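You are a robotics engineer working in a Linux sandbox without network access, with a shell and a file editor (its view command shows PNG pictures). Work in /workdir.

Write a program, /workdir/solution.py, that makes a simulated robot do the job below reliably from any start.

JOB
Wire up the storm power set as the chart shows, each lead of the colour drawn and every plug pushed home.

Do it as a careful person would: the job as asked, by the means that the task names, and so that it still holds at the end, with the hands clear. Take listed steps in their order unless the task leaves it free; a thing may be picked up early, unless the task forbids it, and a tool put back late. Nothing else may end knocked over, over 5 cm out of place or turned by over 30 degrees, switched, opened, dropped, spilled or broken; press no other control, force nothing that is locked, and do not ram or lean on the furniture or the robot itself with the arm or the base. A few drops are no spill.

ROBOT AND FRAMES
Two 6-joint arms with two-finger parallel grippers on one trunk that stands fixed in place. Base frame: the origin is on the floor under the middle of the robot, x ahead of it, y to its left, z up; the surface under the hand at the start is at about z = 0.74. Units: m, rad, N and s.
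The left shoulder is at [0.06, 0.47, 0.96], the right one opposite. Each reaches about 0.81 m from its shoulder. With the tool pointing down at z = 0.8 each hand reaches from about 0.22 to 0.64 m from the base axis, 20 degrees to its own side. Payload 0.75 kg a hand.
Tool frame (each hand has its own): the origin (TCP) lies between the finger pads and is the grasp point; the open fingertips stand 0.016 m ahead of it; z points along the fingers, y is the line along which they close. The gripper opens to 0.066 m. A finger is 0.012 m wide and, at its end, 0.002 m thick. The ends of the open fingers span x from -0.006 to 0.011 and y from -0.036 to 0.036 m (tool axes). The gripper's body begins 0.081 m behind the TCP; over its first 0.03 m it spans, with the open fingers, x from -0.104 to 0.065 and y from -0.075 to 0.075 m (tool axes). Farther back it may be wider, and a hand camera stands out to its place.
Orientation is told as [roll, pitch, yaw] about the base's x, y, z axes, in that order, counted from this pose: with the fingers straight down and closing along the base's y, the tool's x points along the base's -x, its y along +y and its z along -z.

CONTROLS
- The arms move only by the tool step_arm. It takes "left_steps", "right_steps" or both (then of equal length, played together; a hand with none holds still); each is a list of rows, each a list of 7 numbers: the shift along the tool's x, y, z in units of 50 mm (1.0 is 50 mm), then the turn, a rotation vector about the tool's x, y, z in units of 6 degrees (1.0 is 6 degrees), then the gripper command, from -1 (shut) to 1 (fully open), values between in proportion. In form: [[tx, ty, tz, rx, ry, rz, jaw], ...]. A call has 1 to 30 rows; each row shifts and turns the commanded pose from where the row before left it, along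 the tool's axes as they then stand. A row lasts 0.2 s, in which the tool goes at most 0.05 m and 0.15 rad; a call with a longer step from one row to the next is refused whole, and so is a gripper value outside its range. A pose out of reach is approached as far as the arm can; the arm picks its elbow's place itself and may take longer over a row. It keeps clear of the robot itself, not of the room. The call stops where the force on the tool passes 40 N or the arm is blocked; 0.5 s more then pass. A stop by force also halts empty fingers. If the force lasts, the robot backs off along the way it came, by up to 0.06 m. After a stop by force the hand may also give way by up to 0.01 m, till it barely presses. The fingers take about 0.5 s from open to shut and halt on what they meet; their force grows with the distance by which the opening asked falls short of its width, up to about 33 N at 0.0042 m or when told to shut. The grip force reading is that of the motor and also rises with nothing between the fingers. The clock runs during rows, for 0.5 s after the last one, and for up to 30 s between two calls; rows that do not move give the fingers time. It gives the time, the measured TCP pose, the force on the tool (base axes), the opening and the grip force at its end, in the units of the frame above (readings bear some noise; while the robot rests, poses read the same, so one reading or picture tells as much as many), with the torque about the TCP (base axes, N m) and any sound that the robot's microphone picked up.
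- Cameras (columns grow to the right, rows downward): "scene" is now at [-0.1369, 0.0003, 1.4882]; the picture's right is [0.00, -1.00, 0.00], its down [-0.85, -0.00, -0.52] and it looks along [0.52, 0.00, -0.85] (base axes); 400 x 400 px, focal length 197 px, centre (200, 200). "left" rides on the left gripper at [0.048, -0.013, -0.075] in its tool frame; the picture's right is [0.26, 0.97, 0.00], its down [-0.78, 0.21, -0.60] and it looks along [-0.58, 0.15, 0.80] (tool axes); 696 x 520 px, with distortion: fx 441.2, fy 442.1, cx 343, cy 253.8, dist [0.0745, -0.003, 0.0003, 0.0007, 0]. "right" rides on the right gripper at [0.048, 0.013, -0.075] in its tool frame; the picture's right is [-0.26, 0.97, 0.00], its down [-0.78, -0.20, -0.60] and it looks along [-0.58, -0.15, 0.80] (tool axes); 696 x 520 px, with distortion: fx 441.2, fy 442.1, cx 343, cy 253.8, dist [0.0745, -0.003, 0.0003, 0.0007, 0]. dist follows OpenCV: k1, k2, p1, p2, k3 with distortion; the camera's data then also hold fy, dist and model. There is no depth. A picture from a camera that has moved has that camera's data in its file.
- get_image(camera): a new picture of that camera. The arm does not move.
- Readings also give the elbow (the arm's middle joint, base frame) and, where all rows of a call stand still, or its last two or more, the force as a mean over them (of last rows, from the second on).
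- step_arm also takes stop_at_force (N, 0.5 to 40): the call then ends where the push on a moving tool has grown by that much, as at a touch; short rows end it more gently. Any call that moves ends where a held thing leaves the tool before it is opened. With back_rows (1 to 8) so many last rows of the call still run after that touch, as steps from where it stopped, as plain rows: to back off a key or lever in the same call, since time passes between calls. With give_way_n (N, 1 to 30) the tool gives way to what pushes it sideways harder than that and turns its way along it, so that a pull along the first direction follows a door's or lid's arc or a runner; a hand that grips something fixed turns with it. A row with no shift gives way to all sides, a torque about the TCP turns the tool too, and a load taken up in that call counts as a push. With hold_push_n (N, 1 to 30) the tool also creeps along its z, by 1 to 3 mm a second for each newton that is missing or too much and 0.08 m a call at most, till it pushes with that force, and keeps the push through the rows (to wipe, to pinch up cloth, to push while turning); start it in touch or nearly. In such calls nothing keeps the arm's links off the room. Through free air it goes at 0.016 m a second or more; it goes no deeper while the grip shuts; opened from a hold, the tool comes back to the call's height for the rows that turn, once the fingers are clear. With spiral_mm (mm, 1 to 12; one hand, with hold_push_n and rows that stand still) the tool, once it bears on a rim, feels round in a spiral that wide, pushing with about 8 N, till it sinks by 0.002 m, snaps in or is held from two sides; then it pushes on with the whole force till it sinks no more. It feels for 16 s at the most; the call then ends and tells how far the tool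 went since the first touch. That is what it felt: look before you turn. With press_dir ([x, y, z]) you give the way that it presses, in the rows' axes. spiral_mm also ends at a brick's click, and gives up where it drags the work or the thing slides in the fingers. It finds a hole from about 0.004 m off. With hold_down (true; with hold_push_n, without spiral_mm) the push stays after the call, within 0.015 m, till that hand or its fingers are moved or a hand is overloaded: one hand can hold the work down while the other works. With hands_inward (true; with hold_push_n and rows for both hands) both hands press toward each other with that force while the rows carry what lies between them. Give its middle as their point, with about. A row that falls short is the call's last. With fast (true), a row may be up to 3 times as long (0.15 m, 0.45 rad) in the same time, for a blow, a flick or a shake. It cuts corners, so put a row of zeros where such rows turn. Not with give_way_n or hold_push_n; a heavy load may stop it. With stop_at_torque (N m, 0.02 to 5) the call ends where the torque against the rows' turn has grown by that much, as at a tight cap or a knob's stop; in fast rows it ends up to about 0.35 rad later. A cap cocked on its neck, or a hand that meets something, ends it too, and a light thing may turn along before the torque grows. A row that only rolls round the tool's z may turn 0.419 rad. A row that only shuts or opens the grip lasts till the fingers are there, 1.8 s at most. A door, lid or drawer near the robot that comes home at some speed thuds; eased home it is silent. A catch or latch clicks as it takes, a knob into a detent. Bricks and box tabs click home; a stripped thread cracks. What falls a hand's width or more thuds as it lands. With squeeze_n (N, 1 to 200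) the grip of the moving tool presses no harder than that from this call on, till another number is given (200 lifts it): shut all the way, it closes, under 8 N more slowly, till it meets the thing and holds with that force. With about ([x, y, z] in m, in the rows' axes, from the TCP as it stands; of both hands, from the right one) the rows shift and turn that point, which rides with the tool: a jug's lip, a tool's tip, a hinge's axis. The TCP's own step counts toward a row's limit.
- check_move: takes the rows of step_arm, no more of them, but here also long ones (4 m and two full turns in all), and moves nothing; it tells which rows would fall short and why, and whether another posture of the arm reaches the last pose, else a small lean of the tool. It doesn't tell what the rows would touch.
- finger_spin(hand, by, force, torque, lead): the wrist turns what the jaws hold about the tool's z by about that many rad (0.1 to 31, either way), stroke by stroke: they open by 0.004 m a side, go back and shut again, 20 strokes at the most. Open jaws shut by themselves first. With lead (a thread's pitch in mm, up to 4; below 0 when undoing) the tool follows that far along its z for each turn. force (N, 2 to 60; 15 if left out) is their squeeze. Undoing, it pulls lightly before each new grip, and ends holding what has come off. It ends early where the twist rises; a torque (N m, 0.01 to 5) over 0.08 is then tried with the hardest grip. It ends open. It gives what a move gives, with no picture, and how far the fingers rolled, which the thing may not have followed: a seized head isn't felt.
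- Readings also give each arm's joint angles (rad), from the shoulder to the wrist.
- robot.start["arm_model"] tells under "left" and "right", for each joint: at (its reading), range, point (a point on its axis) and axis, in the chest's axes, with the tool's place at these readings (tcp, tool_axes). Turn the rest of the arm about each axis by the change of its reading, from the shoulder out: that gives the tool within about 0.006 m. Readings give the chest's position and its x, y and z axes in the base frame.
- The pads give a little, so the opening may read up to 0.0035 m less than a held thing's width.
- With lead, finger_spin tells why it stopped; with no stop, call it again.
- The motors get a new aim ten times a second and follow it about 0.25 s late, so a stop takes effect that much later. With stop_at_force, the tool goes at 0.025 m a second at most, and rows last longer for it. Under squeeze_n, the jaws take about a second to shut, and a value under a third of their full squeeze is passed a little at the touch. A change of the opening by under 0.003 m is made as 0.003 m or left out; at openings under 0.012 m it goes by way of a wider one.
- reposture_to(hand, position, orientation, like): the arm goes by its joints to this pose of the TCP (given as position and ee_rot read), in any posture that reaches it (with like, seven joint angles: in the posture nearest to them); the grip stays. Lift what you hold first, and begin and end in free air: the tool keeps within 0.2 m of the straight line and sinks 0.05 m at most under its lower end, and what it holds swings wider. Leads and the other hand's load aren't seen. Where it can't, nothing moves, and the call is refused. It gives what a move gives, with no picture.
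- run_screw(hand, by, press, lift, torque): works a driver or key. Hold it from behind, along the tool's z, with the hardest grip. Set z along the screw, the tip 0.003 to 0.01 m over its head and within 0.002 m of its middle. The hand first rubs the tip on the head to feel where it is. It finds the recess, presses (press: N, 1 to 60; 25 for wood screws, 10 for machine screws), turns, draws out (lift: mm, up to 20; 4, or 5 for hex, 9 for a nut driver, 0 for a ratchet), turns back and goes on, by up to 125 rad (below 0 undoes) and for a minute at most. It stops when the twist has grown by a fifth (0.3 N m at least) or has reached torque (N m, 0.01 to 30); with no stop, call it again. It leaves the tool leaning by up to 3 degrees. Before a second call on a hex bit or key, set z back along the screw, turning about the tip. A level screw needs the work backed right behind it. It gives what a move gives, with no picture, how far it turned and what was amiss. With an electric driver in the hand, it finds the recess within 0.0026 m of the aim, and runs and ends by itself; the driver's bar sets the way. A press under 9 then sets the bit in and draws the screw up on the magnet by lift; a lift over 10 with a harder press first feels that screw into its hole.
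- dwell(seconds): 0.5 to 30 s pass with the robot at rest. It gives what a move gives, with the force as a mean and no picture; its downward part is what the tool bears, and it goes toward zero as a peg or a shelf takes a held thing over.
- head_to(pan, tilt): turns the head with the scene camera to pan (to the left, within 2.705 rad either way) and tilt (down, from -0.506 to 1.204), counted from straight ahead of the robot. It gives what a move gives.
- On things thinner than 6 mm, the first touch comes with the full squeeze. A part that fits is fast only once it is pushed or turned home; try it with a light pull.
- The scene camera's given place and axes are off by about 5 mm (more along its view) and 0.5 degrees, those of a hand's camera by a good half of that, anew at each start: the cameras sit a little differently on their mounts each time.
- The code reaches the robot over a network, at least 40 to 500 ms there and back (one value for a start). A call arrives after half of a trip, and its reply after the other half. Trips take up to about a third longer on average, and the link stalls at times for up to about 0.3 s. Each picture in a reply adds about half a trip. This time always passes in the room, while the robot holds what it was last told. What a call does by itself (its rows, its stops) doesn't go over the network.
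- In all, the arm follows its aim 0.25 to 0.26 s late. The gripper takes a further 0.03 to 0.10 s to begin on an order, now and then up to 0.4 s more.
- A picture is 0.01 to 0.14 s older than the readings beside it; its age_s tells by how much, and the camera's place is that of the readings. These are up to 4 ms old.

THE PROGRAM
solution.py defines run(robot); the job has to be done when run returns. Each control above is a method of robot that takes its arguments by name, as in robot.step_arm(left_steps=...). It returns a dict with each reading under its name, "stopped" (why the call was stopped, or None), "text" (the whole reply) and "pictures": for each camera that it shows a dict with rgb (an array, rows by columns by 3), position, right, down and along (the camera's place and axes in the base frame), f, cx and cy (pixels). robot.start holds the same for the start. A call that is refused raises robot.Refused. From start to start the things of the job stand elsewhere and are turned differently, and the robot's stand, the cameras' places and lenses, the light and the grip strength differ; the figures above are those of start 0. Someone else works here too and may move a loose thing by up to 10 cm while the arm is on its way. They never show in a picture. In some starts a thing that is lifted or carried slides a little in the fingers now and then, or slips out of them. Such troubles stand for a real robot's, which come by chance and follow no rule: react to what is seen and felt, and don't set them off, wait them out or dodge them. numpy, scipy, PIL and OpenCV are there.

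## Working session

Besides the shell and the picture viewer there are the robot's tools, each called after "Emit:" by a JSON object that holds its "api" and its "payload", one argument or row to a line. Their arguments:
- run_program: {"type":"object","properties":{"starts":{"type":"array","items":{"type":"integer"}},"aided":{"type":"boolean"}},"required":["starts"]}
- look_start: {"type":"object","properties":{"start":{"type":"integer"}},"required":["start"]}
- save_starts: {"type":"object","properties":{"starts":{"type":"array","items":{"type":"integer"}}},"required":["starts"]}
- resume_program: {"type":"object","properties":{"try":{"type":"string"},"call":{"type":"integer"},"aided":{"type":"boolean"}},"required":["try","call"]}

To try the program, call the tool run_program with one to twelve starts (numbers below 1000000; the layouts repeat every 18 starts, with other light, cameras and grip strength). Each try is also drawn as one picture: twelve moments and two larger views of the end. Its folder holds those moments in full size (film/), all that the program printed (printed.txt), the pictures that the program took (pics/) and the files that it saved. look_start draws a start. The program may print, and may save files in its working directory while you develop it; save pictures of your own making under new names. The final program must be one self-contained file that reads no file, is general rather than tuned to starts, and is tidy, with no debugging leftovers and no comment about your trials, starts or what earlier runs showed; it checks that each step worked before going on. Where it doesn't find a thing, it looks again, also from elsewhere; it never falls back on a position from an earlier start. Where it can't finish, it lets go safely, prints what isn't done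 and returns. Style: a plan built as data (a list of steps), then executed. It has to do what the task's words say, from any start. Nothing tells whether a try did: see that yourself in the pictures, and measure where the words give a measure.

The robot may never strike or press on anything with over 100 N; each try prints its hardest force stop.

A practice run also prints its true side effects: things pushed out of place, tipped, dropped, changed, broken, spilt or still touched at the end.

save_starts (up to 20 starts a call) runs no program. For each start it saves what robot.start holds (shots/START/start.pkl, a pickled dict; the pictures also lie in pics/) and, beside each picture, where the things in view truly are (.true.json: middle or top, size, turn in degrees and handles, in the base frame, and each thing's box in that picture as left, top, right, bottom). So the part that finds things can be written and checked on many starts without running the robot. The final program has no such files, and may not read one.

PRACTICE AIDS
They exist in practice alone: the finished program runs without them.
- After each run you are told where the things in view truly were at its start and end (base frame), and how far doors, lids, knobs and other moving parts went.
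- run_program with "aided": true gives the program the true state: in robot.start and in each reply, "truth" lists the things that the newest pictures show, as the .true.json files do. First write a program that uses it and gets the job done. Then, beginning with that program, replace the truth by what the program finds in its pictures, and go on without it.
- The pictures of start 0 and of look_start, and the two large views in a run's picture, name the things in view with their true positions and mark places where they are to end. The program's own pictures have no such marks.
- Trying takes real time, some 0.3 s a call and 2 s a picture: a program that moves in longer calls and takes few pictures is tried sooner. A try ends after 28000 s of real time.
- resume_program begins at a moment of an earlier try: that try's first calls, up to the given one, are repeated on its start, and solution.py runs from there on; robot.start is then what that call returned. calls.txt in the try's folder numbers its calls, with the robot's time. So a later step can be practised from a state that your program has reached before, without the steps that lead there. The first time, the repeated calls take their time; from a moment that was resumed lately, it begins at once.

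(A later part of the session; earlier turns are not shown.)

```bash
cd /workdir && cat src/d_plug.py src/e_hand.py
```

```text
# ---------------------------------------------------------------- plugs

Plug = namedtuple("Plug", "colour kind T score")


def middle(plug):
    return carry(plug.T, BODY_MIDDLE)


def ring(x, radius):
    a = np.linspace(0, 2 * np.pi, 20, endpoint=False)
    return np.c_[np.full(20, x), radius * np.cos(a), radius * np.sin(a)]


def plug_parts(colour, kind):
    """Corner points of four convex parts: body, strain relief, pin and the start of the lead.
    The shaded rim of a coloured plug doesn't show as its colour, so that looks a little smaller."""
    size, inset = KINDS[kind], 0.0 if colour == "white" else 0.0002
    bevel = 0.0027 - inset
    ball = np.vstack([ring(bevel * np.sin(a), bevel * np.cos(a)) for a in np.linspace(0, np.pi / 2, 4)])
    inner = np.sign(ball + 1e-9) * (np.array([BODY_LENGTH / 2, size.half_width, HALF_HEIGHT]) - bevel - inset)
    body = np.vstack([(ball + inner) * [end, 1, 1] for end in (-1, 1)]) + BODY_MIDDLE
    r, tip = size.pin_half_width - 0.0002, size.pin_length
    if kind == "usb":
        pin = grid([0, tip - 0.0015], [-r, r], [-size.pin_half_height, size.pin_half_height]).reshape(-1, 3)
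    else:
        pin = np.vstack([ring(0, r), ring(tip - 0.003, r), ring(tip, 0.0006)])
    return [body, np.vstack([ring(-BODY_LENGTH, 0.0042 - inset), ring(-BODY_LENGTH - 0.01, 0.0028 - inset)]), pin,
            np.vstack([ring(-BODY_LENGTH - 0.009, 0.0022), ring(-BODY_LENGTH - 0.022, 0.003)])]


PARTS = {(s.colour, s.kind): plug_parts(s.colour, s.kind) for s in SOCKETS.values()}


def likeness(view, colour):
    """Picture of how much each pixel is of this colour: about 0 on the table and 1 on a plug."""
    if colour not in view.likeness:
        r, g, b = cv2.split(view.rgb / view.grey)
        measure = {"red": lambda: (r - g) / 0.7, "green": lambda: (g - np.maximum(r, b)) / 0.35, "gold": lambda: (g - b) / 0.45,
                   "black": lambda: (1 - np.maximum(r, g)) / 0.55, "white": lambda: (np.minimum(r, g) - 1) / 0.3}
        view.likeness[colour] = measure[colour]()
    return view.likeness[colour]


def outline(view, T, parts):
    """Points on the plug's outline (plug axes), their outward normals in the picture and their parts."""
    spacing = max(1.5, 0.0008 * view.f[0] / norm(T[:3, 3] - view.T[:3, 3]))
    rims = []
    for points in parts:
        pixels = view.project(carry(T, points))
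        order = cv2.convexHull(pixels.astype(np.float32), returnPoints=False)[:, 0]
        along = np.roll(pixels[order], -1, 0) - pixels[order]
        length = np.maximum(norm(along, axis=1), 1e-9)
        rims.append((points[order], pixels[order], along[:, ::-1] * [1, -1] / length[:, None], length))
    found = []
    for part, (points, _, normals, length) in enumerate(rims[:3]):
        ends = np.cumsum(length)
        at = np.arange(spacing / 2, ends[-1], spacing)[:300]
        i = np.searchsorted(ends, at)
        points = points[i] + (np.roll(points, -1, 0) - points)[i] * (1 - (ends[i] - at) / length[i])[:, None]
        pixels, keep = view.project(carry(T, points)), np.ones(len(at), bool)
        for _, corners, outward, _ in rims[:part] + rims[part + 1:]:
            keep &= (pixels @ outward.T - np.sum(corners * outward, 1)).max(1) > 1
        found.append((points[keep], normals[i][keep], np.full(keep.sum(), part)))
    return [np.concatenate(column) for column in zip(*found)]


def fit_plug(view, plug, spread, windows=(4, 3, 2, 1.2, 0.7, 0.4)):
    """Draw the plug's outline onto the edges in the picture. The spread says how far it may shift
    and turn, in its own axes; the score of the result is the share of outline that shows."""
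    paint = likeness(view, plug.colour)
    metal = likeness(view, "gold" if plug.kind == "banana" else "black")
    to_middle, spread = pose(BODY_MIDDLE), np.asarray(spread, float)

    def placed(x):
        return plug.T @ to_middle @ nudge(x) @ inverse(to_middle)

    x = np.zeros(6)
    scale = view.f[0] / norm(middle(plug) - view.T[:3, 3])
    for window in np.maximum(np.array(windows) * 0.001 * scale, 2.0):
        points, normals, part = outline(view, placed(x), PARTS[plug[:2]])
        pixels = view.project(carry(placed(x), points))
        shown = np.minimum(sample(view.free, pixels + 2 * normals), sample(view.free, pixels - 2 * normals)) > 0.9
        if shown.sum() < 0.2 * len(shown) + 10:
            return plug._replace(score=0.0)
        hidden = np.bincount(part[~shown], minlength=3)
        points, normals, part, pixels = points[shown], normals[shown], part[shown], pixels[shown]
        offsets = np.arange(-2 * int(window) - 4, 2 * int(window) + 5) / 2
        probes = pixels[:, None] + normals[:, None] * offsets[:, None]
        across = np.where(part[:, None] == 2, sample(metal, probes), sample(paint, probes))
        drop, offsets = across[:, :-6] - across[:, 6:], offsets[3:-3]
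        if plug.kind != "banana":
            drop[part == 2] = abs(drop[part == 2])
        rows = np.arange(len(drop))
        best = (drop * np.exp(-0.5 * (offsets / window) ** 2))[:, 1:-1].argmax(1) + 1
        low, top, high = drop[rows, best - 1], drop[rows, best], drop[rows, best + 1]
        error = offsets[best] + (0.25 * (high - low) / np.maximum(2 * top - low - high, 1e-3)).clip(-0.5, 0.5)
        strength = ((top - 0.05) / 0.25).clip(0, 1)
        trust = strength * np.where((part == 2) & (plug.kind != "banana"), 0.3, 1)
        moved = view.project([carry(placed(x + step), points) for step in 1e-5 * np.eye(6)])
        J = np.sum((moved - pixels) * normals, -1).T / 1e-5
        step = np.zeros(6)
        for _ in range(3):
            weight = trust / (1 + ((error - J @ step) / (0.5 * window)) ** 2) / max(1.0, 0.3 * window) ** 2
            step = np.linalg.solve((J.T * weight) @ J + np.diag(spread ** -2), (J.T * weight) @ error - x / spread ** 2)
        x = x + step
    agree = strength * np.exp(-0.5 * ((error - J @ step) / max(0.9, 0.0003 * scale)) ** 2)
    shares = (np.bincount(part, agree, 3) + 0.5 * hidden + 0.5) / (np.bincount(part, minlength=3) + hidden + 1)
    filled = sample(paint, view.project(carry(placed(x), grid(np.linspace(-0.034, -0.003, 12), [-0.002, 0.002], [0]))))
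    fill = np.clip(np.percentile(filled, 70) / (0.25 if plug.colour == "white" else 0.6), 0, 1)
    return plug._replace(T=placed(x), score=fill * shares @ ([0.5, 0.25, 0.25] if plug.kind == "banana" else [0.6, 0.3, 0.1]))


def right_way_round(view, plug):
    """Above zero where the lead's colour goes on behind the body rather than before it."""
    ahead = np.arange(0.003, 0.017, 0.002)
    paint, ends = likeness(view, plug.colour).clip(0, 1), []
    for places in (-BODY_LENGTH - ahead, ahead):
        points = carry(plug.T, grid(places, [-0.0012, 0.0012], [0]))
        shown = view.sees(points)
        ends.append(np.mean(np.where(shown, sample(paint, view.project(points)), 0.5)))
    return ends[0] - ends[1]


def blobs(image):
    """How much each place of a millimetre map stands out from all sides as a plug's body does,
    and the heading, within half a turn, at which it does so most."""
    def moved(layer, by):
        return cv2.warpAffine(layer, np.array([[1, 0, -by[1]], [0, 1, -by[0]]]), layer.shape[::-1])

    soft, scores = cv2.GaussianBlur(cv2.resize(image, None, fx=0.5, fy=0.5, interpolation=cv2.INTER_AREA), (0, 0), 1.3), []
    for yaw in np.arange(12) * np.pi / 12:
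        along, across = turned(yaw=yaw)[:2, :2].T / 2
        inside = (soft + moved(soft, 8 * along) + moved(soft, -8 * along)) / 3
        around = [(moved(soft, a * along + b * across) + moved(soft, c * along + d * across)) / 2
                  for a, b, c, d in ((7, 15, -7, 15), (7, -15, -7, -15), (24, 6, 24, -6), (-24, 6, -24, -6))]
        scores.append(inside - 0.5 * np.max(around, 0) - 0.5 * np.mean(around, 0))
    return np.max(scores, 0), np.argmax(scores, 0) * np.pi / 12


LYING = [0.006, 0.006, 0.002, 0.12, 0.08, 0.3]
KINDS_OF = {colour: sorted({s.kind for s in SOCKETS.values() if s.colour == colour})
            for colour in ("red", "black", "green", "white")}


def top_view(view, colour, places):
    """Likeness to the colour at places on the table, less its slow changes."""
    pixels = view.project(places)
    shown = sample(view.free * view.table, pixels) > 0.9
    image = np.where(shown, sample(likeness(view, colour), pixels), 0).astype(np.float32)
    coarse = cv2.medianBlur((image[::4, ::4] * 50 + 128).clip(0, 255).astype(np.uint8), 13)
    ground = cv2.resize((coarse.astype(np.float32) - 128) / 50, image.shape[::-1])
    return np.where(shown, image - ground, 0).clip(0, 1).astype(np.float32)


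def find_plugs(view, colour, places):
    """The plugs of a colour that lie within a millimetre grid of places at the height of their axes."""
    (best, yaws), places, plugs = blobs(top_view(view, colour, places)), places[::2, ::2], []
    ahead = places[1, 0] - places[0, 0]
    for _ in range(6):
        i, j = np.unravel_index(best.argmax(), best.shape)
        if best[i, j] < 0.45:
            break
        best[max(i - 7, 0):i + 8, max(j - 7, 0):j + 8] = 0
        yaw = yaws[i, j] + np.arctan2(ahead[1], ahead[0])
        guesses = [Plug(colour, KINDS_OF[colour][0], pose(places[i, j], turned(yaw=yaw + flip)) @ pose(-BODY_MIDDLE), 0)
                   for flip in (0, np.pi)]
        plug = max((fit_plug(view, guess, LYING, (4, 3, 1.5)) for guess in guesses),
                   key=lambda fit: fit.score + 0.2 * right_way_round(view, fit))
        if plug.score > 0.3:
            plugs.append(settle(view, plug, places[i, j, 2]))
    plugs = sorted((plug for plug in plugs if plug.score > 0.55), key=lambda plug: -plug.score)
    return [plug for k, plug in enumerate(plugs) if all(norm(middle(plug) - middle(p)) > 0.012 for p in plugs[:k])]


def settle(view, plug, height):
    """The best fit of any kind of this colour, starting from lying flat near the plug's pose."""
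    eye = view.T[:3, 3]
    flat = pose(eye + (middle(plug) - eye) * (height - eye[2]) / (middle(plug) - eye)[2], turned(yaw=heading(plug.T)))
    best = plug._replace(score=0.0)
    for slide in (0, 0.005, -0.005):
        for kind in KINDS_OF[plug.colour]:
            guess = Plug(plug.colour, kind, flat @ pose([slide, 0, 0] - BODY_MIDDLE), 0)
            best = max(best, fit_plug(view, guess, LYING), key=lambda fit: fit.score)
        if best.score > 0.8:
            break
    return best


# ---------------------------------------------------------------- moving an arm

class Trouble(Exception):
    """A step didn't work as meant."""


class Hand:
    """One arm, moved along paths of joint angles. Friction and sag leave each joint short of its
    aim by an amount that depends on the way it last went; that is learnt and added in advance."""

    FULL = 0.066

    def __init__(self, robot, name):
        self.robot, self.name, self.side = robot, name, 1 if name == "left" else -1
        self.chain = Chain(robot.start, name)
        self.lag = 1e-3 * np.array([[-3.5, -38, -14, -5.5, -4, -6], [3.7, -2, 3, 5, 6, 6]])
        self.rising = np.ones(6, int)
        self.opening, self.adrift = self.FULL, True
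        self.take(robot.start)
        self.aim = self.q.copy()

    def take(self, reply):
        self.reply = reply
        read = pose(reply[self.name + "_position"], turned(*reply[self.name + "_ee_rot"]) @ DOWN)
        self.q = self.chain.refine(read, np.array(reply[self.name + "_joint angles"])[JOINTS], 1, 1e-3)
        self.width = reply[self.name + "_grip_width"]
        self.force = np.array(reply.get(self.name + "_mean force", reply[self.name + "_contact_force"]))

    def anchor(self, q):
        """Go to q by an absolute command, so that the aim is known exactly again."""
        T = self.chain.forward(q)
        angles = Rotation.from_matrix(T[:3, :3] @ DOWN).as_euler("xyz")
        try:
            self.take(self.robot.reposture_to(hand=self.name, position=T[:3, 3].tolist(),
                                              orientation=angles.tolist(), like=np.insert(q, 2, 0).tolist()))
        except self.robot.Refused:
            return
        self.adrift = bool(self.reply["stopped"]) or np.abs(self.q - q).max() > 0.1
        self.aim = self.q.copy() if self.adrift else q.copy()

    def play(self, aims, pace=1.0, rest=1, **options):
        """Send the aims as rows, then rest for some rows. Raises Trouble where the arm is stopped."""
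        rows, now, jaw = [], self.chain.forward(self.aim), 2 * self.opening / self.FULL - 1
        for aim in aims:
            arc = [self.chain.forward(q) for q in np.linspace(self.aim, aim, 5)]
            span = 4 * np.max([[norm(d[:3]) / 0.044, norm(d[3:]) / 0.13] for d in map(gap, arc[1:], arc)])
            count = int(max(span, np.abs(aim - self.aim).max() / 0.14) / pace) + 1
            for q in np.linspace(self.aim, aim, count + 1)[1:]:
                then = self.chain.forward(q)
                step, now = inverse(now) @ then, then
                rows.append([*(step[:3, 3] / 0.05).tolist(), *np.degrees(rotvec(step[:3, :3]) / 6).tolist(), jaw])
            self.aim = np.array(aim)
        rows += [[0, 0, 0, 0, 0, 0, jaw]] * rest
        for first in range(0, len(rows), 30):
            self.take(self.robot.step_arm(**{self.name + "_steps": rows[first:first + 30]}, **options))
            short = any("out of reach" in key for key in self.reply)
            if self.reply["stopped"] or short:
                self.aim, self.adrift = self.q.copy(), True
                raise Trouble(f"the {self.name} arm stopped: {self.reply['stopped'] or 'out of reach'}")

    def aims(self, path):
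        """The aims that make the joints follow the path."""
        aims, last = [], self.q
        for q in path:
            rising = np.where(abs(q - last) > 0.0008, q > last, self.rising).astype(int)
            if np.any(rising != self.rising):
                aims.append(last + self.lag[rising, range(6)])
            self.rising, last = rising, q
            aims.append(q + self.lag[rising, range(6)])
        return aims

    def follow(self, path, pace=1.0, rest=1, free=True):
        """Move through the joint angles of the path; in free air, learn from where the arm rests."""
        before = path[-2] if len(path) > 1 else self.q
        self.play(self.aims(path), pace, rest)
        note("follow", hand=self.name, path=path, q=self.q, aim=self.aim, before=before, lag=self.lag.copy())  #D
        if free:
            went = (self.q - before) * (2 * self.rising - 1) > 0.002
            news = np.where(went, path[-1] - self.q, 0).clip(-0.02, 0.02)
            self.lag += 0.4 * news
            self.lag[self.rising, range(6)] += 0.6 * news

    def grip(self, opening):
        self.opening = opening
        self.play([], rest=2)
```

```bash
cd /workdir && cat src/f_cell.py src/g_grasp.py
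```

```text
# ---------------------------------------------------------------- the work place

def skin(box):
    """Points over the surface of a box."""
    spans = [np.linspace(a, b, int((b - a) / 0.014) + 2) for a, b in np.reshape(box, (3, 2))]
    points = grid(*spans).reshape(-1, 3)
    return points[np.any((points == box[0::2]) | (points == box[1::2]), axis=1)]


HAND_SKIN = np.vstack([skin(np.array(box)) for box in HAND_BOXES])
FINGER_SKIN = np.linspace(FINGER[:4], FINGER[4:], 7).reshape(-1, 3)


def fingers(points, width):
    return [(points + [0, width / 2, 0]) * [1, side, 1] for side in (-1, 1)]


class Cell:
    """The two arms before the row of devices: looking, keeping clear and getting about."""

    def __init__(self, robot):
        self.robot = robot
        self.hands = {name: Hand(robot, name) for name in ("left", "right")}
        self.cal, self.greys, self.plugged = None, {}, set()

    def tool(self, hand):
        return self.cal.tool(hand.name, hand.q)

    def joints(self, hand, T):
        """Joint readings for the tool pose T, if it lies well within the arm's range."""
        q = self.cal.joints(hand.name, T)
        return q if q is not None and hand.chain.margin(q) > 0.08 and q[4] > 0.12 and q[2] > 0.3 else None

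    def clearance(self, T, width, but=None):
        """Least distance of the gripper from the devices and the plugs in them (but for one), and of
        its body from the table. The fingers, whose place is better known, are allowed more."""
        boxes = np.vstack([DEVICES] + [[-0.04, 0, SOCKETS[name].y - 0.008, SOCKETS[name].y + 0.008, HALF_HEIGHT]
                                       for name in self.plugged - {but}])
        points = carry(inverse(self.cal.row()) @ T, np.vstack([HAND_SKIN] + fingers(FINGER_SKIN, width)))
        x, y, z = points.T[:, :, None]
        out = [np.maximum(boxes[:, 0] - x, x - boxes[:, 1]), np.maximum(boxes[:, 2] - y, y - boxes[:, 3]), z - boxes[:, 4]]
        apart = (norm(np.maximum(out, 0), axis=0) + np.minimum(np.max(out, 0), 0)).min(1)
        body = len(HAND_SKIN)
        return min(apart[:body].min(), apart[body:].min() + 0.005, z[:body].min() + SOCKET_HEIGHT)

    def line(self, hand, goal, q=None):
        """Joint path along which the tool goes straight to the goal."""
        q = hand.q if q is None else q
        start, path = self.cal.tool(hand.name, q), []
        way = gap(goal, start)
        for part in np.linspace(0, 1, int(max(norm(way[:3]) / 0.025, norm(way[3:]) / 0.1)) + 2)[1:]:
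            q = self.joints(hand, blend(start, goal, part))
            path += [] if q is None else [q]
        if q is None:
            raise Trouble(f"out of the {hand.name} arm's reach")
        return path

    def travel(self, hand, goal):
        """Take the tool to a pose in free air, by a way that keeps clear of devices and table."""
        end = self.joints(hand, goal)
        if end is None:
            raise Trouble(f"out of the {hand.name} arm's reach")
        start, width = self.tool(hand), max(hand.width, hand.opening)
        room = min(0.03, self.clearance(start, width) - 0.002, self.clearance(goal, width) - 0.002)
        floor = min(start[2, 3], goal[2, 3], self.cal.table() + 0.06) - 0.004
        back, best = -self.cal.row()[:3, 0], None
        for away, up in ((0, 0), (0.03, 0.02), (0.06, 0.03), (0, 0.07), (0.1, 0.05), (0.06, 0.12), (0.14, 0.12)):
            for ends in ([start], [goal], [start, goal]) if up else ([],):
                stops = [self.joints(hand, shifted(T, away * back + [0, 0, up])) for T in ends]
                path = [q for q in stops if q is not None] + [end]
                poses = [self.cal.tool(hand.name, q) for a, b in zip([hand.q] + path, path)
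                         for q in np.linspace(a, b, int(np.abs(b - a).max() / 0.12) + 4)]
                spare = min(min(self.clearance(T, width) - room, T[2, 3] - floor) for T in poses)
                if spare >= 0:
                    return hand.follow(path)
                if best is None or spare > best[0]:
                    best = spare, path
        if best[0] + max(room, 0.004) < 0:
            raise Trouble(f"no clear way for the {hand.name} arm")
        hand.follow(best[1])

    @staticmethod
    def rest_pose(hand):
        return tool_pose([0.27, 0.53 * hand.side, 0.99], yaw=0.2 * hand.side)

    def park(self, hand):
        if norm(self.tool(hand)[:3, 3] - self.rest_pose(hand)[:3, 3]) > 0.04:
            self.travel(hand, self.rest_pose(hand))
        if hand.adrift:
            hand.anchor(hand.chain.solve(self.rest_pose(hand)))

    def use(self, name):
        """The named hand, with the other one out of its way."""
        self.park(self.hands["right" if name == "left" else "left"])
        return self.hands[name]

    def look(self, hand):
        """A picture from the hand's camera, placed by the calibration, with the fingers masked."""
        view = View(self.robot.get_image(camera=hand.name)["pictures"][hand.name])
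        view.hand, view.q, view.width = hand.name, hand.q, hand.width
        view.mount = inverse(hand.chain.forward(hand.q)) @ view.read
        self.place(view)
        for finger in fingers(FINGER, hand.width):
            view.hide(carry(view.tool, finger), 3)
        self.mark_table(view)
        note("look", view=view, x=self.cal.x.copy(), row=self.cal.first_row)  #D
        return view

    def place(self, view):
        view.tool = self.cal.tool(view.hand, view.q)
        view.T = self.cal.camera(view.hand, view.q, view.mount)

    def table_grid(self, centre=None, reach=0.0, step=0.001):
        """Places before the devices at a lying plug's height: all of them, or those round a centre."""
        (x0, x1), (y0, y1) = TABLE_SPAN
        if centre is not None:
            x, y, _ = carry(inverse(self.cal.row()), centre)
            x0, x1, y0, y1 = x - reach, x + reach, y - reach, y + reach
        places = grid(np.arange(x0, x1, step), np.arange(y0, y1, step), [HALF_HEIGHT - SOCKET_HEIGHT])
        return carry(self.cal.row(), places[:, :, 0])

    def mark_table(self, view):
        """Note which pixels the devices leave free, and the table's colour among them."""
        view.table = np.ones_like(view.free)
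        for x0, x1, y0, y1, top in DEVICES:
            corners = grid([x0, x1], [y0, y1], [-SOCKET_HEIGHT, top]).reshape(-1, 3)
            view.table *= 1 - view.hull(carry(self.cal.row(), corners))
        pixels = view.project(self.table_grid(step=0.004)[25:-15])
        values = sample(view.rgb, pixels)[sample(view.free * view.table, pixels) > 0.99]
        if len(values) > 200:
            self.greys[view.hand] = np.percentile(values, 55, axis=0).clip(20).astype(np.float32)
        view.grey = self.greys.get(view.hand, np.full(3, 140, np.float32))

    def sight_sockets(self, view, names, reach):
        """Measure those of the named sockets that the view shows, and calibrate on them."""
        found = {}
        for name in names:
            guess = self.cal.socket(name)
            if norm(guess[:3, 3] - view.T[:3, 3]) > 0.36 or not view.sees(guess[:3, 3]):
                continue
            guess, score = spot_socket(view, SOCKETS[name], guess, reach)
            if score > 0.7 and view.sees(carry(guess, grid([0], [-0.01, 0.01], [-0.01, 0.01]))).all():
                fit = fit_socket(view, SOCKETS[name], guess, [0.02] * 3 + [0.1] * 2)
                if fit and fit[2] > 0.9:
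                    found[name] = fit[:2]
        if found:
            self.cal.add(view, found)
            self.place(view)
        note("sockets", found=found, x=self.cal.x.copy())  #D
        return found

    def facing(self, hand, point, distance, dip, yaw=0.0, roll=0.0):
        """Tool pose from which the camera sees the point between the fingers, looking down by dip."""
        ray = np.array([-0.64, 0, 0.77])
        R = tool_pose([0, 0, 0], np.pi / 2 - dip - np.arcsin(0.64), yaw + heading(self.cal.row()), roll)[:3, :3]
        return pose(point - R @ (distance * ray + [0.048, 0, -0.075]), R)

    def find_devices(self):
        """Park both arms and find the row in the scene picture."""
        for hand in self.hands.values():
            rest = hand.chain.solve(self.rest_pose(hand))
            hand.anchor(rest)
            if hand.adrift:
                hand.follow([rest])
        for pan, tilt in ((0, 0.95), (0, 0.75), (0.3, 0.9), (-0.3, 0.9)):
            self.robot.head_to(pan=pan, tilt=tilt)
            row = find_row(View(self.robot.get_image(camera="scene")["pictures"]["scene"]))
            if row is not None:
                self.cal = Calibration({name: hand.chain for name, hand in self.hands.items()}, row)
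                return
        raise Trouble("the charge controller is not in sight")

    def viewpoint(self, hand, y, distance, dip, yaw=0.0, roll=0.0, room=0.025):
        """A reachable pose like the one wished for, to look at the place y on the socket line."""
        point = carry(self.cal.row(), [0, y, 0])
        ahead = point - hand.chain.points[1]
        wish, easy = np.array([distance, dip, yaw, roll]), [distance + 0.04, 0.5, np.arctan2(ahead[1], ahead[0]), 0]
        for part in (0, 0.35, 0.7, 1):
            goal = self.facing(hand, point, *(wish + part * (easy - wish)))
            if self.joints(hand, goal) is not None and self.clearance(goal, hand.FULL) > room:
                return goal
        return None

    def calibrate(self, name):
        """Look at the sockets from several sides, beginning with those that have no twin."""
        hand, known = self.use(name), False
        for y, distance, dip, yaw, roll in ((0.02, 0.26, 0.6, -0.3, 0), (0.215, 0.22, 0.55, 0.3, 0),
                                            (0.385, 0.19, 0.7, 0, 0.25), (0.06, 0.2, 0.65, -0.8, 0),
                                            (0.02, 0.19, 0.5, -0.1, -0.3)):
            side = hand.side
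            goal = self.viewpoint(hand, y * side, distance, dip, yaw * side, roll * side, 0.025 if known else 0.06)
            if goal is not None:
                self.travel(hand, goal)
                view = self.look(hand)
                known = known or bool(self.sight_sockets(view, ["lamp", "LAMP", "FAN", "fan"], 0.06))
                if known:
                    self.sight_sockets(view, SOCKETS, 0.025)
        if not known:
            raise Trouble(f"the {name} camera doesn't find the sockets")



# ---------------------------------------------------------------- choosing a grasp

# The hand's tilt toward the pin, its lean sideways and its turn from the pin's heading.
Grasp = namedtuple("Grasp", "hand tilt lean turn")
TILTS = (0.35, 0.43, 0.27, 0.5, 0.57, 0.64)
HOVER = pose([0, 0, -0.055])


def grip_pose(tilt, lean=0.0, turn=0.0):
    """Pose of the tool in the axes of a lying plug, with the fingertips down at the table."""
    T = tool_pose(BODY_MIDDLE - [0.001, 0, 0], tilt, turn, lean)
    tips = grid([-0.006, 0.006], [-HALF_HEIGHT, HALF_HEIGHT], [0.016]).reshape(-1, 3) @ T[:3, :3].T
    return T @ pose([0, 0, (HALF_HEIGHT + tips[:, 2].min()) / -T[2, 2]])


def opening_for(kind):
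    return 2 * KINDS[kind].half_width + 0.018


def lying_flat(T):
    return pose(carry(T, BODY_MIDDLE), turned(yaw=heading(T))) @ pose(-BODY_MIDDLE)


class Planner(Cell):
    """Which hand is to hold a plug in which way. Options are rated by a cost; inf if impossible."""

    def strain(self, hand, poses, width, but=None):
        """Cost of the tool's poses, of which the first is the tight one."""
        cost = 0.0
        for T in poses:
            q = self.joints(hand, T)
            if q is None:
                return np.inf
            cost = max(cost, 2 * max(0.6 - q[2], 0) + 3 * max(0.3 - q[4], 0))
        room = self.clearance(poses[0], width, but)
        return cost + 100 * max(0.009 - room, 0) if room > 0.003 else np.inf

    def grasp_cost(self, grasp, T, kind):
        tool = lying_flat(T) @ grip_pose(*grasp[1:])
        return 2 * abs(grasp.lean) + self.strain(grasp.hand, [tool, tool @ HOVER], opening_for(kind))

    def best_roll(self, hand, held, name):
        """Cost and roll about the pin with which a plug, held so in the tool's axes, best goes in."""
        kind, best = SOCKETS[name].kind, (np.inf, 0.0)
        for roll in (0,) if kind == "usb" else (0, 0.15, -0.15, 0.3, -0.3, 0.45, -0.45, 0.6, -0.6):
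            if abs(roll) < best[0]:
                home = self.cal.socket(name) @ pose(R=turned(roll))
                poses = [home @ pose([-back, 0, 0]) @ inverse(held) for back in (0, 0.05)]
                best = min(best, (abs(roll) + self.strain(hand, poses, 2 * KINDS[kind].half_width + 0.008, name), roll))
        return best

    def holds(self, name):
        """The hands and tilts with which the socket can be served, with their costs."""
        options = [(2 * abs(tilt - TILTS[0]) + self.best_roll(hand, inverse(grip_pose(tilt)), name)[0], hand, tilt)
                   for hand in self.hands.values() for tilt in TILTS]
        return sorted((option for option in options if option[0] < np.inf), key=lambda option: option[0])

    def direct_grasp(self, T, kind, holds):
        """Cost and grasp for a plug lying at T that serves to plug it in."""
        best = np.inf, None
        for cost, hand, tilt in holds:
            for lean in (0, 0.1, -0.1, 0.2, -0.2, 0.3, -0.3):
                if cost + 2 * abs(lean) < best[0]:
                    grasp = Grasp(hand, tilt, lean, 0.0)
                    best = min(best, (cost + self.grasp_cost(grasp, T, kind), grasp), key=lambda option: option[0])
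        return best

    def any_grasp(self, T, kind):
        """Cost and grasp for a plug lying at T that serves to lay it down elsewhere."""
        best = np.inf, None
        for turn in (0, np.pi, 0.4, -0.4, np.pi + 0.4, np.pi - 0.4):
            for lean in (0, 0.15, -0.15, 0.3, -0.3, 0.45, -0.45, 0.6, -0.6):
                for tilt in (0.2, 0.0, 0.4, -0.2, 0.6):
                    cost = 0.3 * abs(tilt - 0.2) + 3 * abs(np.sin(turn)) + 0.1 * (abs(turn) > 2)
                    for hand in self.hands.values() if cost + 2 * abs(lean) < best[0] else ():
                        grasp = Grasp(hand, tilt, lean, turn)
                        best = min(best, (cost + self.grasp_cost(grasp, T, kind), grasp), key=lambda option: option[0])
        return best
```

```bash
cd /workdir && cat dev/tap.py dev/lib.py dev/e1.py dev/e2.py dev/e4.py dev/t33.py
```

```text
import pickle as _pk, time as _tm
_N=[0]
def _put(o):
    with open('tap.pkl','ab') as f: _pk.dump(o,f)
def note(tag,**k):
    if 'view' in k: k['view']={a:b for a,b in vars(k['view']).items() if a not in('rgb','free','table','likeness')}
    _put(dict(tag=tag,n=_N[0],**k))
def say(*a):
    with open('log.txt','a') as f: print('[%d]'%_N[0],*a,file=f)
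np.set_printoptions(precision=2,suppress=True,linewidth=200)
class Tap:
    def __init__(s,r):
        s.r=r; s.start=r.start; s.Refused=r.Refused; s.truth=r.start.get('truth'); note('start',reply={k:v for k,v in r.start.items() if k!='pictures'})
    def __getattr__(s,m):
        def f(**k):
            try: r=getattr(s.r,m)(**k)
            except s.Refused as e: say('REFUSED',m,e); raise
            _N[0]+=1; s.truth=r.get('truth',s.truth)
            note('call',m=m,k=k,reply={a:b for a,b in r.items() if a!='pictures'},cpu=_tm.process_time()); return r
        return f
import pickle,time,glob,json,sys,os
os.environ['OPENBLAS_NUM_THREADS']='1'
for _f in ['/workdir/src/head.py']+sorted(glob.glob('/workdir/src/[a-y]_*.py')): exec(compile(open(_f).read(),_f,'exec'))
np.set_printoptions(precision=2,suppress=True,linewidth=170)
def start_of(n): return pickle.load(open(f'/workdir/shots/{n}/start.pkl','rb'))
def show(ims,cols=2,name='a',gamma=0.8):
    ims=[np.ascontiguousarray((255*(np.clip(i,0,255)/255.)**gamma).astype('uint8')) for i in ims]
    while len(ims)%cols: ims.append(ims[0]*0)
    cv2.imwrite(f'/workdir/v/{name}.png',np.vstack([np.hstack(ims[j:j+cols]) for j in range(0,len(ims),cols)])[:,:,::-1])
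def tap(run):
    out=[]
    with open(f'/workdir/runs/{run}/tap.pkl','rb') as f:
        while True:
            try: out.append(pickle.load(f))
            except Exception: break
    files=sorted([f for f in glob.glob(f'/workdir/runs/{run}/pics/*.png') if not os.path.basename(f).startswith('000')],key=lambda f:int(os.path.basename(f).split('_')[0]))
    F=dict(zip([e['n'] for e in out if e['tag']=='call' and e['m']=='get_image'],files))
    for e in out: e['file']=F.get(e['n'])
    return out
def getview(run,e):
    v=View.__new__(View); v.__dict__.update(e['view']); v.n=e['n']; v.likeness={}
    v.rgb=cv2.imread(e['file'])[:,:,::-1].astype('float32'); v.free=np.ones(v.rgb.shape[:2],'float32')
    for f in fingers(FINGER,v.width): v.hide(carry(v.tool,f),3)
    return v
def cell(cal):
    c=Cell.__new__(Cell); c.cal=cal; c.greys={}; c.plugged=set(); return c
def getcal(T,upto=None):
    e=[e for e in T if e['tag']=='look']; cal=Calibration({h:Chain(T[0]['reply'],h) for h in('left','right')},e[0]['row'])
    cal.x=[e for e in T if e['tag'] in('look','sockets') and (upto is None or e['n']<=upto)][-1]['x']; return cal
def replace(v,cal): v.tool=cal.tool(v.hand,v.q); v.T=cal.camera(v.hand,v.q,v.mount); return v
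def draw(im,v,p,col=(0,255,255),k=1,o=(0,0)):
    P,n,_=outline(v,p.T,PARTS[p[:2]])
    for u in ((v.project(carry(p.T,P))-o+.5)*k-.5).round().astype(int):
        if 0<=u[0]<im.shape[1] and 0<=u[1]<im.shape[0]: im[u[1],u[0]]=col
def crop(v,p,size=160,span=0.035,text=''):
    u=v.project(middle(p)); r=span*441/norm(middle(p)-v.T[:3,3]); k=size/(2*r); o=u-r
    im=cv2.warpAffine(v.rgb,np.array([[k,0,(.5-o[0])*k-.5],[0,k,(.5-o[1])*k-.5]]),(size,size),flags=cv2.INTER_CUBIC); draw(im,v,p,k=k,o=o)
    im=im[::-1,::-1].copy(); cv2.putText(im,text,(1,11),0,.38,(255,255,0)); return im
def looks(run):
    T=tap(run); L={e['n']:e for e in T if e['tag']=='look'}; return T,L
def hcrop(v,p=None,size=(300,330),k=1.5,text='',extra=None):
    c=v.project(carry(v.tool,[-0.006,0,0.008])); o=c-np.array(size)/k/2
    im=cv2.warpAffine(v.rgb,np.array([[k,0,(.5-o[0])*k-.5],[0,k,(.5-o[1])*k-.5]]),size,flags=cv2.INTER_CUBIC)
    if p is not None: draw(im,v,p,k=k,o=o)
    if extra is not None:
        for u in ((v.project(extra)-o+.5)*k-.5).round().astype(int):
            if 0<=u[0]<im.shape[1] and 0<=u[1]<im.shape[0]: im[u[1],u[0]]=(255,0,255)
    im=im[::-1,::-1].copy(); cv2.putText(im,text,(1,11),0,.42,(255,255,0)); return im
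def plot(rows,W=1500,H=150,name='a'):
    out=[]
    for series in rows:
        im=np.full((H,W,3),255,'uint8'); lo=min(np.nanmin(s) for s in series); hi=max(np.nanmax(s) for s in series)+1e-9
        Y=lambda y:int(H-6-(y-lo)/(hi-lo)*(H-12)); st=10**np.floor(np.log10(hi-lo)); st=st if (hi-lo)/st>3 else st/2
        for g in np.arange(np.ceil(lo/st)*st,hi,st): cv2.line(im,(30,Y(g)),(W,Y(g)),(215,215,215)); cv2.putText(im,'%g'%round(g,6),(0,Y(g)+4),0,.35,(0,0,0))
        for s,c in zip(series,[(200,0,0),(0,0,200),(0,150,0),(0,0,0),(200,0,200),(0,160,160)]):
            P=np.array([[35+i*(W-40)/max(len(s)-1,1),Y(y)] for i,y in enumerate(s)]).astype('int32'); cv2.polylines(im,[P],False,c)
            for p in P: cv2.circle(im,tuple(map(int,p)),1,c,-1)
        im[-1]=0; out.append(im)
    cv2.imwrite(f'/workdir/v/{name}.png',np.vstack(out))
def run(robot):
    robot=Tap(robot); c=Cell(robot); c.find_devices()
    for name in c.hands:
        c.calibrate(name); hand=c.hands[name]
        for y in (-0.06,0.11,0.28,0.45):
            for dx,z in ((-0.27,0.19),(-0.22,0.19),(-0.17,0.17)):
                T=c.cal.row()@tool_pose([dx,y*hand.side,z-SOCKET_HEIGHT],-0.05)
                if c.joints(hand,T) is not None: break
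            else: say('no survey pose',name,y); continue
            c.travel(hand,T); note('survey'); v=c.look(hand); c.sight_sockets(v,SOCKETS,0.015)
    c.park(hand); robot.get_image(camera='scene'); say(c.cal.row()[:3,3],heading(c.cal.row()),c.cal.x*1e3,len(c.cal.sightings))
HELD=[0.003,0.002,0.003,0.08,0.15,0.06]
def pick(c,g,plug):
    hand=c.use(g.hand.name); hand.opening=hand.FULL
    G=grip_pose(*g[1:])
    c.travel(hand,lying_flat(plug.T)@G@HOVER); v=c.look(hand)
    F=find_plugs(v,plug.colour,c.table_grid(middle(plug),0.07))
    p=min(F,key=lambda p:norm(middle(p)-middle(plug))); note('near',plug=tuple(p))
    say('near',p.kind,'%.2f'%p.score,(middle(p)-middle(plug))*1e3,np.degrees(rotvec(p.T[:3,:3]@plug.T[:3,:3].T)))
    p=p._replace(kind=plug.kind)
    goal=lying_flat(p.T)@G; goal[2,3]+=c.cal.table()+HALF_HEIGHT-middle(p)[2]-0.003
    hand.opening=opening_for(p.kind); hand.play([],rest=1)
    hand.follow(c.line(hand,goal),pace=0.6,free=False); say('down',gap(c.tool(hand),goal)*1e3,hand.force)
    hand.grip(0); say('width',hand.width*1e3)
    held=p._replace(T=inverse(grip_pose(g.tilt,0,g.turn)))
    say('guess',gap(inverse(c.tool(hand))@p.T,held.T)*1e3)
    hand.follow(c.line(hand,shifted(c.tool(hand),[0,0,0.04])),pace=0.6)
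    v=c.look(hand); return see(v,held,'lift')
def see(v,held,tag):
    f=fit_plug(v,held._replace(T=v.tool@held.T),HELD); f=f._replace(T=inverse(v.tool)@f.T)
    d=inverse(held.T)@f.T; say(tag,'held %.2f'%f.score,d[:3,3]*1e3,np.degrees(rotvec(d[:3,:3])))
    note('held',held=tuple(f),guess=tuple(held),what=tag); return f if f.score>0.4 else held
def measure(c,hand,held,name,S,tag):
    v=c.look(hand); held=see(v,held,tag)
    for part in PARTS[held.kind]: v.hide(carry(v.tool@held.T,part),3)
    fit=fit_socket(v,SOCKETS[name],S,[0.003]*3+[0.01]*2)
    if fit: say('  socket %.2f'%fit[2],gap(fit[0],S)[:3]*1e3,np.sqrt(np.diag(fit[1])[:3])*1e3)
    if fit and fit[2]>0.8: S=pose(fit[0][:3,3],S[:3,:3])
    E=inverse(S)@v.tool@held.T; tip=carry(E,[KINDS[held.kind].pin_length,0,0])
    say('  tip',tip*1e3,np.degrees(rotvec(E[:3,:3]))); note('measure',name=name,S=S,tip=tip,what=tag)
    return held,S,tip
def insert(c,hand,held,name):
    L=KINDS[held.kind].pin_length; S=c.cal.socket(name); roll=c.best_roll(hand,held.T,name)[1]
    def goal(depth): return S@pose([depth-L,0,0],turned(roll))@inverse(held.T)
    c.travel(hand,goal(-0.05)); hand.follow(c.line(hand,goal(-0.03)),pace=0.6)
    held,S,tip=measure(c,hand,held,name,S,'s30')
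    hand.follow(c.line(hand,goal(-0.015)),pace=0.6); held,S,tip=measure(c,hand,held,name,S,'s15')
    for k in range(3):
        hand.follow(c.line(hand,goal(-0.004)),pace=0.6); held,S,tip=measure(c,hand,held,name,S,'s4')
        if norm(tip[1:])<0.0008: break
    def tipnow(): return carry(inverse(S)@c.tool(hand)@held.T,[L,0,0])
    for d in [0.002,0.006]+list(np.arange(0.01,0.06,0.004)):
        hand.follow([c.cal.joints(hand.name,goal(d))],pace=0.6,rest=2,free=False); f=hand.force@S[:3,:3]
        note('push',hand=hand.name,q=hand.q,aim=hand.aim,force=hand.force,torque=hand.reply[hand.name+'_wrist_torque'],depth=d,tip=tipnow())
        say('  push %.0f'%(d*1e3),tipnow()*1e3,f,[ (k,x) for k,x in hand.reply.items() if 'sound' in k])
        if d==0.006: measure(c,hand,held,name,S,'d6')
        if -f[0]>26 or norm(f)>30: break
    measure(c,hand,held,name,S,'end')
    hand.follow([hand.q.copy()],rest=2,free=False); say('  relaxed',tipnow()*1e3,hand.force)
    hand.grip(2*KINDS[held.kind].half_width+0.01)
    hand.follow(c.line(hand,c.tool(hand)@pose([0,0,-0.03])),pace=0.6); hand.opening=hand.FULL; hand.play([],rest=2); c.look(hand); note('after',name=name); c.plugged.add(name)
def run(robot):
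    robot=Tap(robot); c=Planner(robot); c.find_devices()
    for name in c.hands: c.calibrate(name)
    row=c.cal.row(); P=[]
    for t in robot.start['truth']:
        if 'plug' not in t['name']: continue
        col=t['name'].split()[0]; kind='usb' if max(t['size'][:2])>0.015 else 'banana' if col in('red','black') else 'barrel'
        P.append(Plug(col,kind,pose(np.r_[t['centre'][:2],c.cal.table()+HALF_HEIGHT],turned(yaw=np.radians(t['yaw']+90)))@pose([(0.038-KINDS[kind].pin_length)/2,0,0]),1))
    for name in ('LAMP','FAN','SUN-','BAT+','solar +','battery -'):
        s=SOCKETS[name]; H=c.holds(name)
        O=[(c.direct_grasp(p.T,p.kind,H),p) for p in P if p.colour==s.colour and p.kind==s.kind and (s.kind!='banana' or s.y*carry(inverse(row),middle(p))[1]>0)]
        O=[o for o in O if o[0][0]<1.5]
        if not O: say('skip',name); continue
        (cost,g),p=min(O,key=lambda o:o[0][0]); say('=====',name,g.hand.name,g[1:])
        try: insert(c,g.hand,pick(c,g,p),name)
        except Exception as e:
            import traceback; say('FAIL',traceback.format_exc()[-400:]); g.hand.grip(0.03); g.hand.follow(c.line(g.hand,shifted(c.tool(g.hand),[-0.03,0,0.05]))); c.park(g.hand)
    for h in c.hands.values(): c.park(h)
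def run(robot):
    r=robot.start; name='left' if r['left_grip_width']<0.02 else 'right'
    R=turned(*r[name+'_ee_rot'])@DOWN; d=R.T@[1,0,0]; p0=np.array(r[name+'_position'])
    def show(r): print(round(r['clock'],1),(np.array(r[name+'_position'])-p0)*1e3,r[name+'_contact_force'],[l for l in r['text'].split('\n') if not l.startswith(('left_','right_','chest','head','clock','left j','right j'))])
    show(robot.step_arm(**{name+'_steps':[[*(d*0.004/0.05),0,0,0,-1]]}))
    show(robot.step_arm(**{name+'_steps':[[0,0,0,0,0,0,-1]]*5},hold_push_n=28,spiral_mm=3,press_dir=d.tolist()))
    show(robot.step_arm(**{name+'_steps':[[0,0,0,0,0,0,-1]]*5},hold_push_n=28,spiral_mm=3,press_dir=d.tolist())); robot.get_image(camera=name)
from lib import *
ims=[]
for run in ('011_start1','011_start8','011_start12'):
    T,L=looks(run); cal=getcal(T); c=cell(cal); g=None
    for e in T:
        if e['tag']!='held' or e['held'][0]!='white' or e['what'] not in('lift','s30','s15'): continue
        v=getview(run,L[e['n']]); c.mark_table(v); v.free[:]=1
        if g is None: g=Plug(*e['guess'])
        G=g._replace(T=v.tool@g.T)
        F=[fit_plug(v,G._replace(T=G.T@pose([0,a,b])),[0.003,0.003,0.003,0.05,0.12,0.04]) for a in(-.003,0,.003) for b in(-.003,0,.003)]
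        f=max(F,key=lambda f:f.score); d=inverse(G.T@pose(BODY_MIDDLE))@f.T@pose(BODY_MIDDLE)
        print(run,e['n'],v.hand,'%.2f'%f.score,d[:3,3]*1e3,np.degrees(rotvec(d[:3,:3])))
        c0=v.project(carry(f.T,[-0.022,0,0])); k=1.9; o=c0-np.array([166,220])/k
        im=cv2.warpAffine(v.rgb,np.array([[k,0,(.5-o[0])*k-.5],[0,k,(.5-o[1])*k-.5]]),(332,440),flags=cv2.INTER_CUBIC); im=(im-v.grey*0.45)/v.grey*200; draw(im,v,f,k=k,o=o,col=(255,0,0)); ims.append(im[::-1,::-1])
show([ims[i] for i in (0,1,3,4,5,6,7,8)],4,gamma=1)
```

```bash
cd /workdir; cat src/head.py; ls runs/011_start1/pics | head -50
```

```text
from collections import namedtuple

import cv2
import numpy as np
from numpy.linalg import norm
from scipy.linalg import block_diag
from scipy.spatial.transform import Rotation
from scipy.special import ndtr

000_left.json
000_left.png
000_right.json
000_right.png
000_scene.json
000_scene.png
005_scene.json
005_scene.png
007_left.json
007_left.png
010_left.json
010_left.png
013_left.json
013_left.png
015_left.json
015_left.png
018_left.json
018_left.png
022_right.json
022_right.png
025_right.json
025_right.png
027_right.json
027_right.png
030_right.json
030_right.png
032_right.json
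032_right.png
037_left.json
037_left.png
043_left.json
043_left.png
047_left.json
047_left.png
049_left.json
049_left.png
052_left.json
052_left.png
055_left.json
055_left.png
063_left.json
063_left.png
069_left.json
069_left.png
073_right.json
073_right.png
079_right.json
079_right.png
083_right.json
083_right.png
```

View /workdir/start0/pics/000_scene.png

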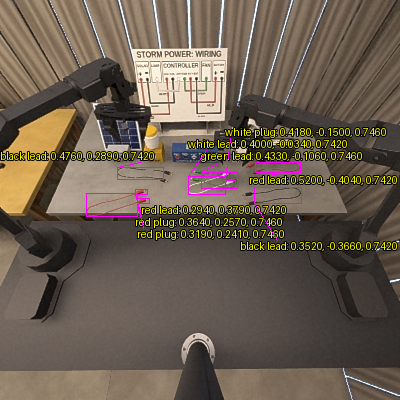

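```bash
cd /workdir/dev && rm -f ../v/a.png && python3 t33.py
```

```text
011_start1 33 left 0.70 [-2.09 -0.73 -2.56] [0.58 5.49 0.73]
011_start1 36 left 0.00 [-3.55 -0.9  -0.08] [ 0.93 -5.8  -1.09]
011_start1 38 left 0.00 [-2.82 -0.7  -1.59] [-0.91 -2.92 -1.49]
011_start8 32 right 0.70 [ 1.21  0.53 -0.78] [-3.16  3.75 -0.3 ]
011_start8 35 right 0.00 [ 1.87  1.5  -0.77] [-0.84  1.39 -0.33]
011_start8 37 right 0.03 [-6.66  1.02  8.12] [-2.38  8.96  3.22]
011_start12 32 right 0.75 [-0.25  0.17 -2.15] [-2.42  2.07 -0.84]
011_start12 35 right 0.72 [-1.8   1.07 -0.83] [ 0.71 -0.89  0.07]
011_start12 37 right 0.83 [-1.79  0.56 -1.29] [ 1.17 -2.07  0.42]
```

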